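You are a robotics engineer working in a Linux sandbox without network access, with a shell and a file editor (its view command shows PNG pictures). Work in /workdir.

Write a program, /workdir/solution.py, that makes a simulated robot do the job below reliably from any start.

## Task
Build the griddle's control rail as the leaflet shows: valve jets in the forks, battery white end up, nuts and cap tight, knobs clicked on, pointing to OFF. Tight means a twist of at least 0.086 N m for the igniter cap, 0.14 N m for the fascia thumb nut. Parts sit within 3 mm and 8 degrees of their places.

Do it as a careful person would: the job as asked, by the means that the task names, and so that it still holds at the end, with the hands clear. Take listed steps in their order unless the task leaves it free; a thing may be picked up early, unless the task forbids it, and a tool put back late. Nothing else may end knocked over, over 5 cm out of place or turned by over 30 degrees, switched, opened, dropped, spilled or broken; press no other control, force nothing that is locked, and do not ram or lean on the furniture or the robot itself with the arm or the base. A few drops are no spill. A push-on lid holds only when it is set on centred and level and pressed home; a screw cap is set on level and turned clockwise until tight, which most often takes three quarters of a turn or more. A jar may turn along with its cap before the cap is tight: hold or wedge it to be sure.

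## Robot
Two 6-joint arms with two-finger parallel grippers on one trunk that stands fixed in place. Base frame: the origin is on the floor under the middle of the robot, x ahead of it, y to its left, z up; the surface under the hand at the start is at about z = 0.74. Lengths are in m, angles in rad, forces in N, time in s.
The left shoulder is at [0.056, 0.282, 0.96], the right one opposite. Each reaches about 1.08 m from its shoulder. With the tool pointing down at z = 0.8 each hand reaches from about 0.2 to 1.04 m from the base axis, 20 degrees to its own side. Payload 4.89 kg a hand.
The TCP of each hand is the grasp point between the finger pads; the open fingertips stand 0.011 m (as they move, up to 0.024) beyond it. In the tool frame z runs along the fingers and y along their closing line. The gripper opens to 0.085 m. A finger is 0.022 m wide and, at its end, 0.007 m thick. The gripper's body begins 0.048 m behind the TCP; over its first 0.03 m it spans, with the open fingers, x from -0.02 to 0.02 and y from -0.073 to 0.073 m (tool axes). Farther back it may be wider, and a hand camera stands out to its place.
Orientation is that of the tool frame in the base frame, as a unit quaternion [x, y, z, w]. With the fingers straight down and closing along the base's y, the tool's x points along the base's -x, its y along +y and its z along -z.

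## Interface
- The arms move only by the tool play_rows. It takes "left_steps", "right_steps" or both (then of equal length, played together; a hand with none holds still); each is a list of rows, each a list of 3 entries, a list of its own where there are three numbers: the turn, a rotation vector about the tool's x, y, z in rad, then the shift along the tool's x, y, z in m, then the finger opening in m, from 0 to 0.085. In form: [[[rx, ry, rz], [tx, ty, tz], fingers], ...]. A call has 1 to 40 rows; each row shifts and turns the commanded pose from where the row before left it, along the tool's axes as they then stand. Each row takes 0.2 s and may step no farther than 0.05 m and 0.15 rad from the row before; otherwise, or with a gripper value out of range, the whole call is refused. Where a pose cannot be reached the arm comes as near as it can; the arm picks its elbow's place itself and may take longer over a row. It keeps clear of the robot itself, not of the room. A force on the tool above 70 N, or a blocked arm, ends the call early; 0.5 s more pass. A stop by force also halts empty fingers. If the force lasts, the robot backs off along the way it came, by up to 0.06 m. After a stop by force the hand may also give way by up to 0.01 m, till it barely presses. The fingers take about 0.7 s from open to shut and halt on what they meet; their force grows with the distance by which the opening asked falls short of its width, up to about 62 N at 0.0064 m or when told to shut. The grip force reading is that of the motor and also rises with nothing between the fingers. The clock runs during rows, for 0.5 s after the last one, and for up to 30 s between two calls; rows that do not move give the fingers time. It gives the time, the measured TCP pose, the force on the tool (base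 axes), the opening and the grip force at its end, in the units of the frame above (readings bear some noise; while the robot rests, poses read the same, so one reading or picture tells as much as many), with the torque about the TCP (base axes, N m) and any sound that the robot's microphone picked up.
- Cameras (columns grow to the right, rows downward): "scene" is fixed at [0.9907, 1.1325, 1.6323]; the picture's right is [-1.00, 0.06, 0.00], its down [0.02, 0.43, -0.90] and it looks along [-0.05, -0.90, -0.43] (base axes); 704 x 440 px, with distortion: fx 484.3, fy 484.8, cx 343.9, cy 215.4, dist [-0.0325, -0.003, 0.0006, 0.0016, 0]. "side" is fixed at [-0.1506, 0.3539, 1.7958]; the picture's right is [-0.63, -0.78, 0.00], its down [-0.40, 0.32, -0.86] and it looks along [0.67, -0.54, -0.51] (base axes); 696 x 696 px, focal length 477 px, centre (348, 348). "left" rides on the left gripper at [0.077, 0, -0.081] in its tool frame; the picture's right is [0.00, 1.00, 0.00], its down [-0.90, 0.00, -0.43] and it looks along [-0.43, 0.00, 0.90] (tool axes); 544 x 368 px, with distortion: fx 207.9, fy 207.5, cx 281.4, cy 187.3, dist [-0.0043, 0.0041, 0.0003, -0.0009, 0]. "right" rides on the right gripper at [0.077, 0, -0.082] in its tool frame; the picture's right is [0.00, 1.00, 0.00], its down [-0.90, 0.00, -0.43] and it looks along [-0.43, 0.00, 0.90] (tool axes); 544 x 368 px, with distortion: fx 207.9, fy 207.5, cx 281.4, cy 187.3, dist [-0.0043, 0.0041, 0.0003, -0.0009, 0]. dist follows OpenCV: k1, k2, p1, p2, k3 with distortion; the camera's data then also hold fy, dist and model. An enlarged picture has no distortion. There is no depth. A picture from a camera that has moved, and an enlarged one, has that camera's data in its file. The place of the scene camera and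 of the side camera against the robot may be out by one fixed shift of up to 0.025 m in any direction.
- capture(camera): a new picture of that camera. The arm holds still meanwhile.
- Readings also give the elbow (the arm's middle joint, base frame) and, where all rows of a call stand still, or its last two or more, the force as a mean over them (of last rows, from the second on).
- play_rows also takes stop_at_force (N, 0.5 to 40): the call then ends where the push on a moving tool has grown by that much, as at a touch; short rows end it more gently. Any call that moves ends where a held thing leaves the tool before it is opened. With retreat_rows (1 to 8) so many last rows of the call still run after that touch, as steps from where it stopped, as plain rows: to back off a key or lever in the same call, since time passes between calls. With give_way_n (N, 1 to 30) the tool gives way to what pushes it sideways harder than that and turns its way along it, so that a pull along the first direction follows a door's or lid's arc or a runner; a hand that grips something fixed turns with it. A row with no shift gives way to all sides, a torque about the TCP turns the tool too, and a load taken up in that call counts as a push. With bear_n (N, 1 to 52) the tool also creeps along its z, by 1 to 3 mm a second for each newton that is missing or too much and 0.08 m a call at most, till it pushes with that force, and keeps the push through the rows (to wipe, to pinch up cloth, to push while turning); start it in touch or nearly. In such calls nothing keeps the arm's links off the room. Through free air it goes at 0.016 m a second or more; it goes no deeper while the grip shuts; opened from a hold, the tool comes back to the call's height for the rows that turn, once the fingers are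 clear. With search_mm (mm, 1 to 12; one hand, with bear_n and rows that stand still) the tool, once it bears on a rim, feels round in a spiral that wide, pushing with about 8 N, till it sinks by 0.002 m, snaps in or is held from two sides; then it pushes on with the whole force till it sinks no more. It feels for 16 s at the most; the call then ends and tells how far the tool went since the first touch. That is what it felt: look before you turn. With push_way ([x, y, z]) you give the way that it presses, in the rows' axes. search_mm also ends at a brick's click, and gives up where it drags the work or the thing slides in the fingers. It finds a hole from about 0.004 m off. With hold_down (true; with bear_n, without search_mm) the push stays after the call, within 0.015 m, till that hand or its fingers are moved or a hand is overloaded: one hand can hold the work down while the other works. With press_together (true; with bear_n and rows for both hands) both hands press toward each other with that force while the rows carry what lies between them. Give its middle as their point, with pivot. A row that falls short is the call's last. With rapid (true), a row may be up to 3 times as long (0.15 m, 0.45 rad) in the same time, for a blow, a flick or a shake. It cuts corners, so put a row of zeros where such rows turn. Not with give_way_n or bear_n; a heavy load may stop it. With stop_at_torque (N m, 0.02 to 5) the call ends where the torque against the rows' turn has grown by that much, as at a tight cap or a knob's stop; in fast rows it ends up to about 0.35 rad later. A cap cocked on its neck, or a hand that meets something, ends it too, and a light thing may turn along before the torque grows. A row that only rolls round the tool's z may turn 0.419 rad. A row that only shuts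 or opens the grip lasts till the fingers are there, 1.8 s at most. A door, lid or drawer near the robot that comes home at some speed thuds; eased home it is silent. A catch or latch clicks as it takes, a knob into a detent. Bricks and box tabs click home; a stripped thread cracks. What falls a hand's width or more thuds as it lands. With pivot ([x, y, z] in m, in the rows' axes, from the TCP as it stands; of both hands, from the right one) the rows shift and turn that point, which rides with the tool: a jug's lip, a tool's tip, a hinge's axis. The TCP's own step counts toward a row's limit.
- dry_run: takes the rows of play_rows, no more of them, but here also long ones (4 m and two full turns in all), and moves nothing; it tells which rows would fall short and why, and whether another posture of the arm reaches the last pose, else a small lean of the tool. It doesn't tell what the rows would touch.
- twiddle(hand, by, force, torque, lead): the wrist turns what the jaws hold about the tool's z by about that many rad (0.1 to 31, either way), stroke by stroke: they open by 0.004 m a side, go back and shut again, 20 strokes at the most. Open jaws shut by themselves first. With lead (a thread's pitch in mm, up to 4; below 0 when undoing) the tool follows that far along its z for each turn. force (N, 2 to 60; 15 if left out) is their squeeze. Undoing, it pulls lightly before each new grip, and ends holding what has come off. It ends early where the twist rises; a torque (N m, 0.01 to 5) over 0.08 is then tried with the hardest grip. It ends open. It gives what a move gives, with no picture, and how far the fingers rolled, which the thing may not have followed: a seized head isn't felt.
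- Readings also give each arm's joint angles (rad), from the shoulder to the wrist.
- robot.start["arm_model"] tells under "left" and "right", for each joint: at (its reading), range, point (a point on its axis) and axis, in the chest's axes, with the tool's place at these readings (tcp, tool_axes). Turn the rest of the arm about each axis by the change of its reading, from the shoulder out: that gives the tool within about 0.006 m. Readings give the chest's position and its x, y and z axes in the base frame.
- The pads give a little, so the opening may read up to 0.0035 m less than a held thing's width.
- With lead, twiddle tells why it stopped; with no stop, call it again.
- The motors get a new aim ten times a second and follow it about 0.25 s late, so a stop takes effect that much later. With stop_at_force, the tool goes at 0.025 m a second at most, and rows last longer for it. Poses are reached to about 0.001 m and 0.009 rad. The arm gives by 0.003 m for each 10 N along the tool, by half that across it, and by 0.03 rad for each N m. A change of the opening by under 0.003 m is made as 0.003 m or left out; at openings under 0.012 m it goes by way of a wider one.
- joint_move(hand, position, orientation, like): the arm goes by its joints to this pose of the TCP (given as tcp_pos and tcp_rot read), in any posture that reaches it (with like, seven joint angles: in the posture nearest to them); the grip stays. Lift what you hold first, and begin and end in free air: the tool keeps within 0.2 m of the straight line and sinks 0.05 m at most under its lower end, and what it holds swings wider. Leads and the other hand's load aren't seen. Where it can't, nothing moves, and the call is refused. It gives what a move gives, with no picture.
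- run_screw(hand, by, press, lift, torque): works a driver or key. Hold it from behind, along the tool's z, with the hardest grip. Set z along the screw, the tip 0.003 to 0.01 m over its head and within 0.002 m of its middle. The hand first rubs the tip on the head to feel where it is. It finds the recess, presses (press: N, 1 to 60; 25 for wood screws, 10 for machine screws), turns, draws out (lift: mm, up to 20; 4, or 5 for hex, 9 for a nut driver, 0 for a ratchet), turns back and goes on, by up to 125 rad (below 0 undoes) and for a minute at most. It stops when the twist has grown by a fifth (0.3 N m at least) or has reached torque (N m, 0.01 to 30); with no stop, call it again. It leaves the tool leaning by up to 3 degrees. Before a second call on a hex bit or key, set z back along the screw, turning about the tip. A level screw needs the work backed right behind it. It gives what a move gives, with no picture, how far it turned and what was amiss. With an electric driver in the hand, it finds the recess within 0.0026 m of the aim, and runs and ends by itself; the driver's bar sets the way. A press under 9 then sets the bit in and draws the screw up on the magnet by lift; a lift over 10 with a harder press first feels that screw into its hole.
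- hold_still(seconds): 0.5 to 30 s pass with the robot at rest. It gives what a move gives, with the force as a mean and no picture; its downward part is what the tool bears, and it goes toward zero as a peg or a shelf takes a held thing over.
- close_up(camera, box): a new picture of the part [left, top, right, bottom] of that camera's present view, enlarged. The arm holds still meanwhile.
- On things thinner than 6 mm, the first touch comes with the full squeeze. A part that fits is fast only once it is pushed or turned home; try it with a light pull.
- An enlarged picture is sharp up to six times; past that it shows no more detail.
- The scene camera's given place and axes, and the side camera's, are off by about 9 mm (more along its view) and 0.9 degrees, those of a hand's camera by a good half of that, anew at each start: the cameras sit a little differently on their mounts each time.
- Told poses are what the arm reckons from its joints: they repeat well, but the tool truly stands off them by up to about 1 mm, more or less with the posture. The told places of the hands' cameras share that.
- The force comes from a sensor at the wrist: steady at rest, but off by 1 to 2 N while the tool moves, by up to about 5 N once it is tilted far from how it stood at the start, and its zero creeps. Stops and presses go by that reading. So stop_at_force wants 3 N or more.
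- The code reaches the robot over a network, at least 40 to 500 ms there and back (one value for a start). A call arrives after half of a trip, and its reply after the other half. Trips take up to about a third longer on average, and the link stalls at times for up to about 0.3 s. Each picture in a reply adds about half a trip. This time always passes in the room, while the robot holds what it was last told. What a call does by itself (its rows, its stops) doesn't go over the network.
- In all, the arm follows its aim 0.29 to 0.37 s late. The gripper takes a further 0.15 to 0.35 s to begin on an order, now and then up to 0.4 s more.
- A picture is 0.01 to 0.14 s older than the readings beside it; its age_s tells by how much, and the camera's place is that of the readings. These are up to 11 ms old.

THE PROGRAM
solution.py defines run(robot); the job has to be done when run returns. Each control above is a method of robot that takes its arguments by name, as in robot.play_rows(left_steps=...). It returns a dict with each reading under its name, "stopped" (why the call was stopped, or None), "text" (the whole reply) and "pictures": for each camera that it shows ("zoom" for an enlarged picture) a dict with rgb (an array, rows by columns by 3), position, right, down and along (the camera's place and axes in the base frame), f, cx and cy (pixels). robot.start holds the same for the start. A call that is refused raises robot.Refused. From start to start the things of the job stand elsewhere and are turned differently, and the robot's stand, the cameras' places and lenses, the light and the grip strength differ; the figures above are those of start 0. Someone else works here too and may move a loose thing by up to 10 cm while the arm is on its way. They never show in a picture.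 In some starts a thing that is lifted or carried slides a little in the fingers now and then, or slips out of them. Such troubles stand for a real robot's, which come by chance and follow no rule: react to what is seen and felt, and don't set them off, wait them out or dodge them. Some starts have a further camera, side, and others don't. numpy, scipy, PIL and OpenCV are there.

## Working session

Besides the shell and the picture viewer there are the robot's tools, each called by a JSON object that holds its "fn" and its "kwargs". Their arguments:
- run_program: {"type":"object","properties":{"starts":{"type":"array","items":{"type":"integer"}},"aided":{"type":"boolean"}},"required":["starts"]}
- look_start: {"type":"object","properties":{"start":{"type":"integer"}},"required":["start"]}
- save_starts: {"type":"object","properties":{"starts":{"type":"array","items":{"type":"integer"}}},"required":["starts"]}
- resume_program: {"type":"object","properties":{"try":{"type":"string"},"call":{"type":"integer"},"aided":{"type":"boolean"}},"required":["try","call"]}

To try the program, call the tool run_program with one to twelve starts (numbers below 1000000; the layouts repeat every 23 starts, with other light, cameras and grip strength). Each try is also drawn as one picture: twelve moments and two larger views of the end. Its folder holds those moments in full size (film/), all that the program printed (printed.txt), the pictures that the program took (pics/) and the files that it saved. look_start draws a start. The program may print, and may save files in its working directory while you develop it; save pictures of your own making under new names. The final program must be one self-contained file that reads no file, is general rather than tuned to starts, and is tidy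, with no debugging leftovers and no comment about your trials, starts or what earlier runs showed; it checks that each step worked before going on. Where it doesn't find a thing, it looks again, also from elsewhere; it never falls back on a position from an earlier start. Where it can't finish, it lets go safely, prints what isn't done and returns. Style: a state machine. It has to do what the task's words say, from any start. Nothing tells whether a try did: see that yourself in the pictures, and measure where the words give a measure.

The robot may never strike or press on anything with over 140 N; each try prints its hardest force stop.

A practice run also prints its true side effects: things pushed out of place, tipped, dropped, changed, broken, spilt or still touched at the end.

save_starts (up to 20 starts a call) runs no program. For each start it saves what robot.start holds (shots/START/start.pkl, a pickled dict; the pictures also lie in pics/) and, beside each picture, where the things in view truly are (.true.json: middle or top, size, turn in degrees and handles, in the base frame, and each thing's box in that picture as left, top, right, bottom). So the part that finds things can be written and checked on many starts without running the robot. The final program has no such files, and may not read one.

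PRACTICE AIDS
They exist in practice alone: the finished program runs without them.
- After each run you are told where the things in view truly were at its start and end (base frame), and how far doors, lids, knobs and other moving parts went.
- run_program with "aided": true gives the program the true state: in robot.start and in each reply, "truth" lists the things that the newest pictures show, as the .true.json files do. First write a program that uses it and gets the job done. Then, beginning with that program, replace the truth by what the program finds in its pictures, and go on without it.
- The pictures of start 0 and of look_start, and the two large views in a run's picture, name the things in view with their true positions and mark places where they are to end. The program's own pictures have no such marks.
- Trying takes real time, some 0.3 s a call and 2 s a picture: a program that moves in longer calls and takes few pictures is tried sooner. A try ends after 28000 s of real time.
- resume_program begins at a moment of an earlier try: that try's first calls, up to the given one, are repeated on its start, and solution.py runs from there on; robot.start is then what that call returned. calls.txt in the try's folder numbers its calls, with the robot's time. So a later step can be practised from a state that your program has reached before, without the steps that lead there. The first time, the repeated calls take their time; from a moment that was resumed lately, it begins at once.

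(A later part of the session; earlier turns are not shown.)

{"fn": "run_program", "kwargs": {"starts": [1012,2347,3581,4906,5230,6754,7125,8463,9871,10294,11738,12605]}}

```text
start 1012: the program ran to its end; ended at 1262 s after 501 calls; force stops 0; side effects: none; picture: runs/056_start1012/film.png
truly, at the start (base frame, m): gas valve middle [0.934, 0.297, 0.783], turned -42.0 degrees; gas valve middle [0.751, 0.214, 0.783], turned 58.0 degrees; gas valve middle [0.658, 0.285, 0.783], turned 84.0 degrees; gas valve middle [0.839, 0.268, 0.783], turned 95.0 degrees; igniter barrel middle [0.699, 0.148, 0.778], turned -30.0 degrees; igniter battery middle [0.636, 0.017, 0.765], turned -115.0 degrees; control fascia middle [0.925, -0.065, 0.757], turned -90.0 degrees; burner knob middle [0.744, -0.505, 0.753], turned 88.0 degrees; burner knob middle [0.67, -0.471, 0.765], turned 120.0 degrees; burner knob middle [0.894, -0.357, 0.765], turned -160.0 degrees; burner knob middle [0.772, -0.454, 0.765], turned -91.0 degrees; igniter cap middle [0.608, -0.164, 0.754], turned -98.0 degrees; fascia thumb nut middle [0.631, -0.22, 0.747], turned 64.0 degrees; fascia thumb nut middle [0.67, -0.247, 0.759], turned -84.0 degrees; gas rail middle [0.795, -0.052, 0.798], turned -90.0 degrees; griddle board middle [0.81, -0.065, 0.753], turned -90.0 degrees
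truly, at the end (base frame, m): gas valve middle [0.81, 0.08, 0.823], turned -90.0 degrees; gas valve middle [0.81, -0.21, 0.823], turned -90.0 degrees; gas valve middle [0.81, 0.015, 0.823], turned -90.0 degrees; gas valve middle [0.81, -0.145, 0.823], turned -90.0 degrees; igniter barrel middle [0.795, -0.065, 0.818], turned -92.0 degrees; igniter battery middle [0.795, -0.065, 0.829], turned -119.0 degrees; control fascia middle [0.795, -0.066, 0.824], turned -90.0 degrees; burner knob middle [0.796, -0.145, 0.846], turned -90.0 degrees; burner knob middle [0.796, 0.08, 0.846], turned -91.0 degrees; burner knob middle [0.795, -0.21, 0.846], turned -90.0 degrees; burner knob middle [0.795, 0.015, 0.846], turned -90.0 degrees; igniter cap middle [0.795, -0.065, 0.848], turned -132.0 degrees; fascia thumb nut middle [0.795, -0.26, 0.837], turned 32.0 degrees; fascia thumb nut middle [0.795, 0.13, 0.837], turned -87.0 degrees
pick: the fingers did not close well on the nut
The control rail is built.

start 2347: the program ran to its end; ended at 1192 s after 468 calls; force stops 0; side effects: none; picture: runs/056_start2347/film.png
truly, at the start (base frame, m): gas valve middle [0.713, 0.313, 0.783], turned 74.0 degrees; gas valve middle [0.97, 0.321, 0.783], turned -27.0 degrees; gas valve middle [0.731, 0.172, 0.783], turned 88.0 degrees; gas valve middle [0.915, 0.395, 0.783], turned -11.0 degrees; igniter barrel middle [0.804, 0.339, 0.778], turned -104.0 degrees; igniter battery middle [0.657, -0.087, 0.765], turned 153.0 degrees; control fascia middle [0.975, -0.015, 0.757], turned -90.0 degrees; burner knob middle [0.669, -0.297, 0.753], turned -26.0 degrees; burner knob middle [0.781, -0.301, 0.765], turned 13.0 degrees; burner knob middle [0.934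, -0.371, 0.765], turned 159.0 degrees; burner knob middle [0.84, -0.405, 0.765], turned -80.0 degrees; igniter cap middle [0.709, -0.062, 0.766], turned -108.0 degrees; fascia thumb nut middle [0.657, -0.028, 0.747], turned 150.0 degrees; fascia thumb nut middle [0.74, -0.2, 0.759], turned -90.0 degrees
truly, at the end (base frame, m): gas valve middle [0.859, -0.095, 0.823], turned -90.0 degrees; gas valve middle [0.86, 0.13, 0.823], turned -90.0 degrees; gas valve middle [0.859, -0.16, 0.823], turned -90.0 degrees; gas valve middle [0.86, 0.065, 0.823], turned -90.0 degrees; igniter barrel middle [0.845, -0.015, 0.818], turned 178.0 degrees; igniter battery middle [0.844, -0.015, 0.829], turned 144.0 degrees; control fascia middle [0.845, -0.015, 0.824], turned -90.0 degrees; burner knob middle [0.845, -0.095, 0.846], turned -90.0 degrees; burner knob middle [0.845, 0.13, 0.846], turned -90.0 degrees; burner knob middle [0.845, 0.065, 0.846], turned -90.0 degrees; burner knob middle [0.845, -0.16, 0.846], turned -90.0 degrees; igniter cap middle [0.845, -0.015, 0.848], turned -147.0 degrees; fascia thumb nut middle [0.845, 0.18, 0.837], turned 150.0 degrees; fascia thumb nut middle [0.844, -0.21, 0.837], turned -113.0 degrees
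The control rail is built.

start 3581: the program ran to its end; ended at 1295 s after 469 calls; force stops 0; side effects: none; picture: runs/056_start3581/film.png
truly, at the start (base frame, m): gas valve middle [0.808, 0.333, 0.783], turned -78.0 degrees; gas valve middle [0.671, 0.258, 0.763], turned 20.0 degrees; gas valve middle [0.706, 0.158, 0.783], turned -56.0 degrees; gas valve middle [0.934, 0.241, 0.783], turned 121.0 degrees; igniter barrel middle [0.669, 0.078, 0.778], turned -94.0 degrees; igniter battery middle [0.627, -0.003, 0.765], turned -26.0 degrees; control fascia middle [0.923, -0.187, 0.757], turned -98.0 degrees; burner knob middle [0.72, -0.312, 0.765], turned 76.0 degrees; burner knob middle [0.654, -0.415, 0.765], turned 63.0 degrees; burner knob middle [0.782, -0.348, 0.765], turned 1.0 degrees; burner knob middle [0.81, -0.42, 0.765], turned -90.0 degrees; igniter cap middle [0.588, -0.126, 0.754], turned 73.0 degrees; fascia thumb nut middle [0.698, -0.104, 0.759], turned -113.0 degrees; fascia thumb nut middle [0.69, -0.25, 0.759], turned -90.0 degrees; gas rail middle [0.795, -0.052, 0.798], turned -90.0 degrees; griddle board middle [0.81, -0.065, 0.753], turned -90.0 degrees
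truly, at the end (base frame, m): gas valve middle [0.809, 0.015, 0.823], turned -90.0 degrees; gas valve middle [0.809, -0.145, 0.823], turned -90.0 degrees; gas valve middle [0.81, -0.21, 0.823], turned -90.0 degrees; gas valve middle [0.809, 0.08, 0.823], turned -90.0 degrees; igniter barrel middle [0.795, -0.065, 0.818], turned -92.0 degrees; igniter battery middle [0.795, -0.065, 0.829], turned -36.0 degrees; control fascia middle [0.794, -0.064, 0.824], turned -90.0 degrees; burner knob middle [0.795, -0.145, 0.846], turned -90.0 degrees; burner knob middle [0.795, -0.21, 0.846], turned -90.0 degrees; burner knob middle [0.795, 0.015, 0.846], turned -90.0 degrees; burner knob middle [0.795, 0.08, 0.846], turned -91.0 degrees; igniter cap middle [0.795, -0.065, 0.848], turned 178.0 degrees; fascia thumb nut middle [0.795, 0.13, 0.837], turned -123.0 degrees; fascia thumb nut middle [0.795, -0.26, 0.837], turned -111.0 degrees
The control rail is built.

start 4906: the program ran to its end; ended at 1292 s after 517 calls; force stops 0; side effects: none; picture: runs/056_start4906/film.png
truly, at the start (base frame, m): gas valve middle [0.722, 0.266, 0.783], turned -127.0 degrees; gas valve middle [0.929, 0.216, 0.783], turned -61.0 degrees; gas valve middle [0.765, 0.17, 0.783], turned -119.0 degrees; gas valve middle [0.674, 0.154, 0.783], turned 110.0 degrees; igniter barrel middle [0.654, 0.039, 0.778], turned 44.0 degrees; igniter battery middle [0.876, -0.074, 0.777], turned -5.0 degrees; control fascia middle [0.925, -0.115, 0.757], turned -90.0 degrees; burner knob middle [0.812, -0.558, 0.753], turned 122.0 degrees; burner knob middle [0.633, -0.407, 0.759], turned -35.0 degrees; burner knob middle [0.9, -0.456, 0.765], turned 0.0 degrees; burner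 knob middle [0.743, -0.377, 0.765], turned -67.0 degrees; igniter cap middle [0.607, -0.06, 0.754], turned 173.0 degrees; fascia thumb nut middle [0.634, -0.111, 0.749], turned -64.0 degrees; fascia thumb nut middle [0.677, -0.29, 0.759], turned 16.0 degrees; gas rail middle [0.795, -0.102, 0.798], turned -90.0 degrees; griddle board middle [0.81, -0.115, 0.753], turned -90.0 degrees
truly, at the end (base frame, m): gas valve middle [0.81, -0.036, 0.823], turned -90.0 degrees; gas valve middle [0.81, 0.029, 0.823], turned -90.0 degrees; gas valve middle [0.809, -0.196, 0.823], turned -90.0 degrees; gas valve middle [0.809, -0.26, 0.823], turned -91.0 degrees; igniter barrel middle [0.795, -0.115, 0.818], turned -2.0 degrees; igniter battery middle [0.795, -0.116, 0.829], turned 2.0 degrees; control fascia middle [0.794, -0.115, 0.824], turned -90.0 degrees; burner knob middle [0.795, -0.036, 0.846], turned -91.0 degrees; burner knob middle [0.795, -0.26, 0.846], turned -90.0 degrees; burner knob middle [0.796, 0.029, 0.846], turned -91.0 degrees; burner knob middle [0.795, -0.195, 0.846], turned -90.0 degrees; igniter cap middle [0.795, -0.115, 0.848], turned 125.0 degrees; fascia thumb nut middle [0.794, -0.31, 0.837], turned -103.0 degrees; fascia thumb nut middle [0.795, 0.08, 0.837], turned 35.0 degrees
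line_up: the fascia slipped from the fingers
pick: the fingers did not close well on the nut
line_up: the knob slipped from the fingers
The control rail is built.

start 5230: the program ran to its end; ended at 1398 s after 485 calls; force stops 0; side effects: none; picture: runs/056_start5230/film.png
truly, at the start (base frame, m): gas valve middle [0.843, 0.263, 0.783], turned 150.0 degrees; gas valve middle [0.987, 0.218, 0.783], turned -131.0 degrees; gas valve middle [0.718, 0.269, 0.783], turned 102.0 degrees; gas valve middle [0.723, 0.098, 0.783], turned -133.0 degrees; igniter barrel middle [0.743, -0.001, 0.778], turned -13.0 degrees; igniter battery middle [0.671, -0.12, 0.765], turned 103.0 degrees; control fascia middle [0.975, -0.115, 0.757], turned -90.0 degrees; burner knob middle [0.775, -0.548, 0.759], turned 160.0 degrees; burner knob middle [0.678, -0.372, 0.758], turned -134.0 degrees; burner knob middle [0.829, -0.384, 0.765], turned -10.0 degrees; burner knob middle [0.917, -0.518, 0.765], turned 162.0 degrees; igniter cap middle [0.73, -0.119, 0.766], turned 31.0 degrees; fascia thumb nut middle [0.679, -0.289, 0.747], turned 61.0 degrees; fascia thumb nut middle [0.74, -0.3, 0.759], turned -90.0 degrees; gas rail middle [0.845, -0.102, 0.798], turned -90.0 degrees; griddle board middle [0.86, -0.115, 0.753], turned -90.0 degrees
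truly, at the end (base frame, m): gas valve middle [0.859, -0.195, 0.823], turned -90.0 degrees; gas valve middle [0.859, -0.035, 0.823], turned -90.0 degrees; gas valve middle [0.859, 0.03, 0.823], turned -90.0 degrees; gas valve middle [0.859, -0.26, 0.823], turned -90.0 degrees; igniter barrel middle [0.844, -0.115, 0.818], turned -92.0 degrees; igniter battery middle [0.844, -0.115, 0.829], turned 110.0 degrees; control fascia middle [0.844, -0.114, 0.824], turned -90.0 degrees; burner knob middle [0.845, -0.26, 0.846], turned -90.0 degrees; burner knob middle [0.844, 0.03, 0.846], turned -90.0 degrees; burner knob middle [0.844, -0.035, 0.846], turned -91.0 degrees; burner knob middle [0.845, -0.195, 0.846], turned -89.0 degrees; igniter cap middle [0.844, -0.115, 0.848], turned -7.0 degrees; fascia thumb nut middle [0.845, -0.31, 0.837], turned 41.0 degrees; fascia thumb nut middle [0.844, 0.08, 0.837], turned -179.0 degrees
The control rail is built.

start 6754: the program ran to its end; ended at 1468 s after 548 calls; force stops 0; side effects: none; picture: runs/056_start6754/film.png
truly, at the start (base frame, m): gas valve middle [0.743, 0.321, 0.783], turned 14.0 degrees; gas valve middle [0.933, 0.341, 0.783], turned -48.0 degrees; gas valve middle [0.922, 0.237, 0.783], turned 159.0 degrees; gas valve middle [0.997, 0.264, 0.783], turned -149.0 degrees; igniter barrel middle [0.715, 0.253, 0.778], turned 174.0 degrees; igniter battery middle [0.668, -0.029, 0.747], turned -92.0 degrees; control fascia middle [0.975, -0.065, 0.757], turned -90.0 degrees; burner knob middle [0.816, -0.517, 0.753], turned -20.0 degrees; burner knob middle [0.758, -0.354, 0.765], turned 104.0 degrees; burner knob middle [0.907, -0.351, 0.765], turned -150.0 degrees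; burner knob middle [0.95, -0.438, 0.765], turned -156.0 degrees; igniter cap middle [0.76, -0.017, 0.766], turned -105.0 degrees; fascia thumb nut middle [0.666, -0.164, 0.747], turned -20.0 degrees; fascia thumb nut middle [0.744, -0.262, 0.759], turned 12.0 degrees; gas rail middle [0.845, -0.052, 0.798], turned -90.0 degrees
truly, at the end (base frame, m): gas valve middle [0.859, -0.145, 0.823], turned -90.0 degrees; gas valve middle [0.859, 0.015, 0.823], turned -90.0 degrees; gas valve middle [0.859, 0.08, 0.823], turned -90.0 degrees; gas valve middle [0.859, -0.21, 0.823], turned -90.0 degrees; igniter barrel middle [0.844, -0.065, 0.818], turned 178.0 degrees; igniter battery middle [0.845, -0.065, 0.829], turned 134.0 degrees; control fascia middle [0.845, -0.066, 0.824], turned -90.0 degrees; burner knob middle [0.845, -0.145, 0.846], turned -90.0 degrees; burner knob middle [0.844, 0.08, 0.846], turned -90.0 degrees; burner knob middle [0.845, -0.21, 0.846], turned -90.0 degrees; burner knob middle [0.845, 0.015, 0.846], turned -90.0 degrees; igniter cap middle [0.844, -0.065, 0.848], turned -90.0 degrees; fascia thumb nut middle [0.844, 0.13, 0.837], turned -24.0 degrees; fascia thumb nut middle [0.845, -0.26, 0.837], turned -11.0 degrees
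set_down: the valve slipped from the fingers
The control rail is built.

start 7125: the program ran to its end; ended at 1372 s after 520 calls; force stops 0; side effects: none; picture: runs/056_start7125/film.png
truly, at the start (base frame, m): gas valve middle [0.824, 0.194, 0.783], turned 15.0 degrees; gas valve middle [0.925, 0.306, 0.783], turned 32.0 degrees; gas valve middle [0.722, 0.209, 0.783], turned -111.0 degrees; gas valve middle [0.965, 0.236, 0.783], turned -97.0 degrees; igniter barrel middle [0.876, 0.203, 0.778], turned 132.0 degrees; igniter battery middle [0.667, -0.044, 0.765], turned 89.0 degrees; control fascia middle [0.975, -0.115, 0.757], turned -90.0 degrees; burner knob middle [0.79, -0.548, 0.759], turned -44.0 degrees; burner knob middle [0.883, -0.529, 0.765], turned -103.0 degrees; burner knob middle [0.869, -0.375, 0.765], turned -22.0 degrees; burner knob middle [0.935, -0.416, 0.765], turned 119.0 degrees; igniter cap middle [0.742, -0.112, 0.766], turned -52.0 degrees; fascia thumb nut middle [0.682, -0.205, 0.747], turned -106.0 degrees; fascia thumb nut middle [0.705, -0.304, 0.759], turned 28.0 degrees
truly, at the end (base frame, m): gas valve middle [0.86, -0.195, 0.823], turned -90.0 degrees; gas valve middle [0.861, 0.03, 0.823], turned -90.0 degrees; gas valve middle [0.86, -0.26, 0.823], turned -90.0 degrees; gas valve middle [0.861, -0.035, 0.823], turned -90.0 degrees; igniter barrel middle [0.846, -0.115, 0.818], turned 88.0 degrees; igniter battery middle [0.846, -0.116, 0.829], turned 75.0 degrees; control fascia middle [0.846, -0.116, 0.824], turned -90.0 degrees; burner knob middle [0.847, 0.03, 0.846], turned -91.0 degrees; burner knob middle [0.846, -0.035, 0.846], turned -90.0 degrees; burner knob middle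 [0.846, -0.195, 0.846], turned -91.0 degrees; burner knob middle [0.846, -0.26, 0.846], turned -89.0 degrees; igniter cap middle [0.846, -0.115, 0.848], turned -87.0 degrees; fascia thumb nut middle [0.846, 0.08, 0.837], turned -104.0 degrees; fascia thumb nut middle [0.845, -0.31, 0.837], turned -59.0 degrees
The control rail is built.

start 8463: the program ran to its end; ended at 1600 s after 540 calls; force stops 0; side effects: none; picture: runs/056_start8463/film.png
truly, at the start (base frame, m): gas valve middle [0.922, 0.302, 0.783], turned 144.0 degrees; gas valve middle [0.7, 0.36, 0.783], turned 5.0 degrees; gas valve middle [0.944, 0.401, 0.783], turned 73.0 degrees; gas valve middle [0.801, 0.27, 0.783], turned 156.0 degrees; igniter barrel middle [0.733, 0.198, 0.778], turned -69.0 degrees; igniter battery middle [0.705, -0.1, 0.777], turned -156.0 degrees; control fascia middle [0.975, -0.015, 0.757], turned -90.0 degrees; burner knob middle [0.749, -0.448, 0.759], turned -6.0 degrees; burner knob middle [0.881, -0.445, 0.76], turned 115.0 degrees; burner knob middle [0.941, -0.312, 0.765], turned -143.0 degrees; burner knob middle [0.937, -0.405, 0.765], turned 176.0 degrees; igniter cap middle [0.637, -0.021, 0.754], turned 35.0 degrees; fascia thumb nut middle [0.687, 0.04, 0.751], turned 90.0 degrees; fascia thumb nut middle [0.762, -0.216, 0.759], turned 100.0 degrees; gas rail middle [0.845, -0.002, 0.798], turned -90.0 degrees
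truly, at the end (base frame, m): gas valve middle [0.859, 0.064, 0.823], turned -91.0 degrees; gas valve middle [0.86, -0.161, 0.823], turned -91.0 degrees; gas valve middle [0.859, -0.095, 0.823], turned -90.0 degrees; gas valve middle [0.86, 0.13, 0.823], turned -89.0 degrees; igniter barrel middle [0.845, -0.015, 0.818], turned -92.0 degrees; igniter battery middle [0.845, -0.016, 0.829], turned -148.0 degrees; control fascia middle [0.844, -0.016, 0.824], turned -90.0 degrees; burner knob middle [0.845, 0.13, 0.846], turned -91.0 degrees; burner knob middle [0.845, 0.065, 0.846], turned -90.0 degrees; burner knob middle [0.845, -0.095, 0.846], turned -90.0 degrees; burner knob middle [0.845, -0.16, 0.846], turned -89.0 degrees; igniter cap middle [0.845, -0.015, 0.848], turned -125.0 degrees; fascia thumb nut middle [0.845, 0.18, 0.837], turned -104.0 degrees; fascia thumb nut middle [0.844, -0.21, 0.837], turned 73.0 degrees
The control rail is built.

start 9871: the program ran to its end; ended at 1303 s after 465 calls; force stops 0; side effects: none; picture: runs/056_start9871/film.png
truly, at the start (base frame, m): gas valve middle [0.823, 0.279, 0.783], turned -121.0 degrees; gas valve middle [0.912, 0.191, 0.783], turned 61.0 degrees; gas valve middle [0.67, 0.132, 0.783], turned 60.0 degrees; gas valve middle [0.762, 0.304, 0.783], turned -21.0 degrees; igniter barrel middle [0.735, 0.208, 0.778], turned 127.0 degrees; igniter battery middle [0.61, -0.146, 0.765], turned 130.0 degrees; control fascia middle [0.961, -0.076, 0.752], turned 92.0 degrees; burner knob middle [0.731, -0.557, 0.753], turned -93.0 degrees; burner knob middle [0.626, -0.457, 0.753], turned -29.0 degrees; burner knob middle [0.879, -0.449, 0.765], turned 141.0 degrees; burner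 knob middle [0.924, -0.379, 0.765], turned 175.0 degrees; igniter cap middle [0.617, -0.276, 0.754], turned 151.0 degrees; fascia thumb nut middle [0.624, -0.233, 0.747], turned 177.0 degrees; fascia thumb nut middle [0.69, -0.3, 0.759], turned -90.0 degrees; gas rail middle [0.795, -0.102, 0.798], turned -90.0 degrees
truly, at the end (base frame, m): gas valve middle [0.811, 0.03, 0.823], turned -90.0 degrees; gas valve middle [0.811, -0.035, 0.823], turned -90.0 degrees; gas valve middle [0.811, -0.26, 0.823], turned -90.0 degrees; gas valve middle [0.811, -0.195, 0.823], turned -89.0 degrees; igniter barrel middle [0.796, -0.115, 0.818], turned 88.0 degrees; igniter battery middle [0.796, -0.115, 0.829], turned 127.0 degrees; control fascia middle [0.797, -0.116, 0.824], turned -90.0 degrees; burner knob middle [0.796, -0.195, 0.846], turned -90.0 degrees; burner knob middle [0.796, 0.03, 0.846], turned -90.0 degrees; burner knob middle [0.796, -0.035, 0.846], turned -90.0 degrees; burner knob middle [0.796, -0.26, 0.846], turned -91.0 degrees; igniter cap middle [0.796, -0.115, 0.848], turned 132.0 degrees; fascia thumb nut middle [0.796, 0.08, 0.837], turned 167.0 degrees; fascia thumb nut middle [0.796, -0.31, 0.837], turned -111.0 degrees
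The control rail is built.

start 10294: the program ran to its end; ended at 1288 s after 483 calls; force stops 0; side effects: none; picture: runs/056_start10294/film.png
truly, at the start (base frame, m): gas valve middle [0.705, 0.201, 0.783], turned -169.0 degrees; gas valve middle [0.938, 0.37, 0.783], turned 85.0 degrees; gas valve middle [0.864, 0.3, 0.783], turned -139.0 degrees; gas valve middle [1.0, 0.318, 0.783], turned -23.0 degrees; igniter barrel middle [0.702, 0.29, 0.778], turned -2.0 degrees; igniter battery middle [0.678, -0.038, 0.765], turned 60.0 degrees; control fascia middle [0.992, 0.031, 0.757], turned 93.0 degrees; burner knob middle [0.8, -0.431, 0.765], turned -51.0 degrees; burner knob middle [0.703, -0.34, 0.765], turned 13.0 degrees; burner knob middle [0.932, -0.356, 0.765], turned -141.0 degrees; burner knob middle [0.961, -0.29, 0.765], turned 112.0 degrees; igniter cap middle [0.676, 0.036, 0.754], turned -132.0 degrees; fascia thumb nut middle [0.746, -0.157, 0.759], turned 81.0 degrees; fascia thumb nut middle [0.74, -0.2, 0.759], turned -90.0 degrees
truly, at the end (base frame, m): gas valve middle [0.861, -0.159, 0.823], turned -90.0 degrees; gas valve middle [0.86, 0.066, 0.823], turned -89.0 degrees; gas valve middle [0.86, 0.13, 0.823], turned -90.0 degrees; gas valve middle [0.861, -0.094, 0.823], turned -90.0 degrees; igniter barrel middle [0.846, -0.015, 0.818], turned -2.0 degrees; igniter battery middle [0.846, -0.014, 0.829], turned 53.0 degrees; control fascia middle [0.846, -0.014, 0.824], turned -90.0 degrees; burner knob middle [0.846, -0.094, 0.846], turned -90.0 degrees; burner knob middle [0.846, -0.16, 0.846], turned -91.0 degrees; burner knob middle [0.846, 0.13, 0.846], turned -91.0 degrees; burner knob middle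 [0.846, 0.065, 0.846], turned -91.0 degrees; igniter cap middle [0.846, -0.015, 0.848], turned -166.0 degrees; fascia thumb nut middle [0.846, 0.18, 0.837], turned 89.0 degrees; fascia thumb nut middle [0.846, -0.21, 0.837], turned -115.0 degrees
The control rail is built.

start 11738: the program ran to its end; ended at 1396 s after 470 calls; force stops 0; side effects: none; picture: runs/056_start11738/film.png
truly, at the start (base frame, m): gas valve middle [0.687, 0.22, 0.783], turned 64.0 degrees; gas valve middle [0.686, 0.152, 0.783], turned 178.0 degrees; gas valve middle [0.901, 0.172, 0.783], turned 99.0 degrees; gas valve middle [0.751, 0.234, 0.783], turned 8.0 degrees; igniter barrel middle [0.693, 0.097, 0.778], turned -3.0 degrees; igniter battery middle [0.87, -0.096, 0.777], turned 68.0 degrees; control fascia middle [0.925, -0.165, 0.757], turned -90.0 degrees; burner knob middle [0.839, -0.58, 0.765], turned 43.0 degrees; burner knob middle [0.705, -0.582, 0.765], turned 11.0 degrees; burner knob middle [0.766, -0.43, 0.765], turned -174.0 degrees; burner knob middle [0.934, -0.448, 0.765], turned -56.0 degrees; igniter cap middle [0.59, -0.308, 0.754], turned -155.0 degrees; fascia thumb nut middle [0.608, -0.234, 0.747], turned 20.0 degrees; fascia thumb nut middle [0.712, -0.344, 0.759], turned 130.0 degrees; gas rail middle [0.795, -0.152, 0.798], turned -90.0 degrees; griddle board middle [0.81, -0.165, 0.753], turned -90.0 degrees
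truly, at the end (base frame, m): gas valve middle [0.809, -0.245, 0.823], turned -89.0 degrees; gas valve middle [0.809, -0.31, 0.823], turned -90.0 degrees; gas valve middle [0.809, -0.02, 0.823], turned -90.0 degrees; gas valve middle [0.809, -0.085, 0.823], turned -90.0 degrees; igniter barrel middle [0.794, -0.165, 0.818], turned -92.0 degrees; igniter battery middle [0.794, -0.165, 0.829], turned 71.0 degrees; control fascia middle [0.794, -0.164, 0.824], turned -90.0 degrees; burner knob middle [0.795, -0.245, 0.846], turned -91.0 degrees; burner knob middle [0.795, -0.02, 0.846], turned -91.0 degrees; burner knob middle [0.795, -0.31, 0.846], turned -90.0 degrees; burner knob middle [0.795, -0.085, 0.846], turned -90.0 degrees; igniter cap middle [0.795, -0.165, 0.848], turned 15.0 degrees; fascia thumb nut middle [0.794, 0.03, 0.837], turned 17.0 degrees; fascia thumb nut middle [0.795, -0.36, 0.837], turned 114.0 degrees
pick: the cap is not where it was
The control rail is built.

start 12605: the program ran to its end; ended at 1281 s after 481 calls; force stops 0; side effects: none; picture: runs/056_start12605/film.png
truly, at the start (base frame, m): gas valve middle [0.713, 0.313, 0.783], turned 74.0 degrees; gas valve middle [0.97, 0.321, 0.783], turned -27.0 degrees; gas valve middle [0.731, 0.172, 0.783], turned 88.0 degrees; gas valve middle [0.915, 0.395, 0.783], turned -11.0 degrees; igniter barrel middle [0.804, 0.339, 0.778], turned -104.0 degrees; igniter battery middle [0.657, -0.087, 0.765], turned 153.0 degrees; control fascia middle [0.975, -0.015, 0.757], turned -90.0 degrees; burner knob middle [0.669, -0.297, 0.753], turned -26.0 degrees; burner knob middle [0.781, -0.301, 0.765], turned 13.0 degrees; burner knob middle [0.934, -0.371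, 0.765], turned 159.0 degrees; burner knob middle [0.84, -0.405, 0.765], turned -80.0 degrees; igniter cap middle [0.709, -0.062, 0.766], turned -108.0 degrees; fascia thumb nut middle [0.657, -0.028, 0.747], turned 150.0 degrees; fascia thumb nut middle [0.74, -0.2, 0.759], turned -90.0 degrees; gas rail middle [0.845, -0.002, 0.798], turned -90.0 degrees
truly, at the end (base frame, m): gas valve middle [0.86, 0.129, 0.823], turned -90.0 degrees; gas valve middle [0.86, -0.095, 0.823], turned -90.0 degrees; gas valve middle [0.86, -0.16, 0.823], turned -90.0 degrees; gas valve middle [0.86, 0.065, 0.823], turned -90.0 degrees; igniter barrel middle [0.845, -0.016, 0.818], turned 178.0 degrees; igniter battery middle [0.845, -0.015, 0.829], turned 149.0 degrees; control fascia middle [0.846, -0.016, 0.824], turned -90.0 degrees; burner knob middle [0.846, 0.129, 0.846], turned -90.0 degrees; burner knob middle [0.845, -0.095, 0.846], turned -90.0 degrees; burner knob middle [0.845, 0.065, 0.846], turned -90.0 degrees; burner knob middle [0.845, -0.16, 0.846], turned -90.0 degrees; igniter cap middle [0.845, -0.016, 0.848], turned -145.0 degrees; fascia thumb nut middle [0.845, 0.179, 0.837], turned 156.0 degrees; fascia thumb nut middle [0.845, -0.211, 0.837], turned -112.0 degrees
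The control rail is built.
```

```bash
cd /workdir; cmp solution.py dev/final_053.py && echo "solution.py is the validated file"; python3 -m py_compile solution.py && echo compiles
for d in runs/053_start* runs/054_start* runs/056_start*; do cmp -s solution.py $d/solution.py || echo "differs: $d"; done
F=$(ls runs/05[346]_start*/printed.txt)
echo "tries: $(echo $F | wc -w)  built: $(grep -l 'The control rail is built' $F | wc -l)"
for k in "slipped" "did not close well" "not where it was" "fell short"; do echo "$k: $(cat $F | grep -c "$k") in $(grep -l "$k" $F | wc -l) tries"; done
echo "other lines:"; cat $F | grep -v -E "slipped|did not close well|not where it was|fell short|rail is built"
ls -d runs/056_start* | tr '\n' ' '
python3 dev/batt.py 056 .795,-.065 .846,-.015 .794,-.165 .845,-.016 .845,-.015 .795,-.065 .795,-.115 .844,-.115 .844,-.065 .846,-.115 .845,-.015 .796,-.115
```

```text
solution.py is the validated file
compiles
tries: 35  built: 35
slipped: 13 in 8 tries
did not close well: 4 in 4 tries
not where it was: 5 in 5 tries
fell short: 1 in 1 tries
other lines:
runs/056_start1012 runs/056_start10294 runs/056_start11738 runs/056_start12605 runs/056_start2347 runs/056_start3581 runs/056_start4906 runs/056_start5230 runs/056_start6754 runs/056_start7125 runs/056_start8463 runs/056_start9871 
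```

View /tmp/m.png

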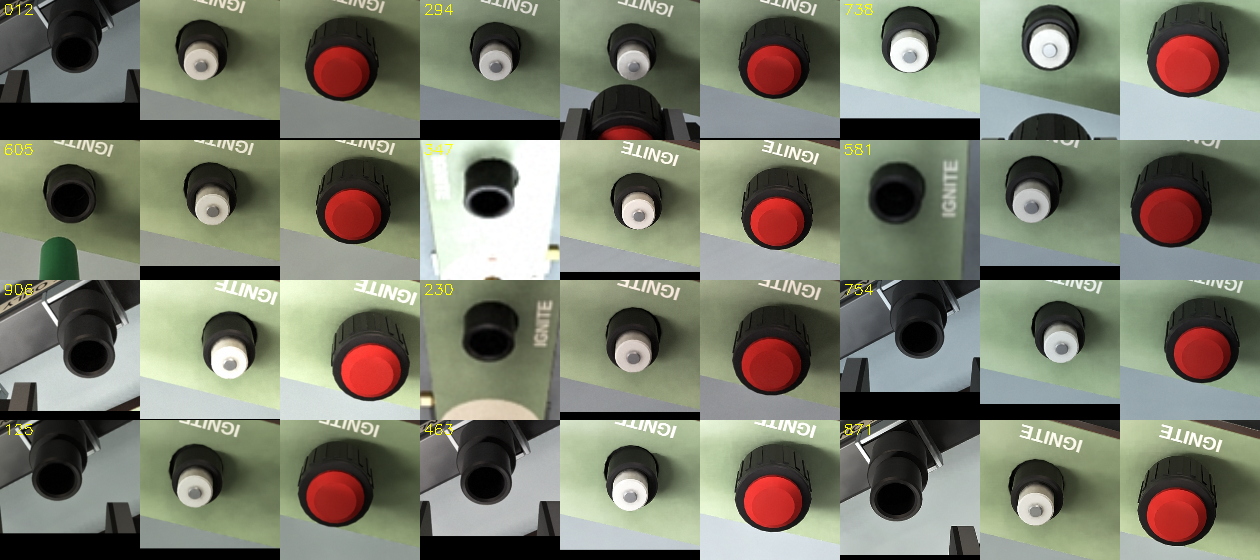

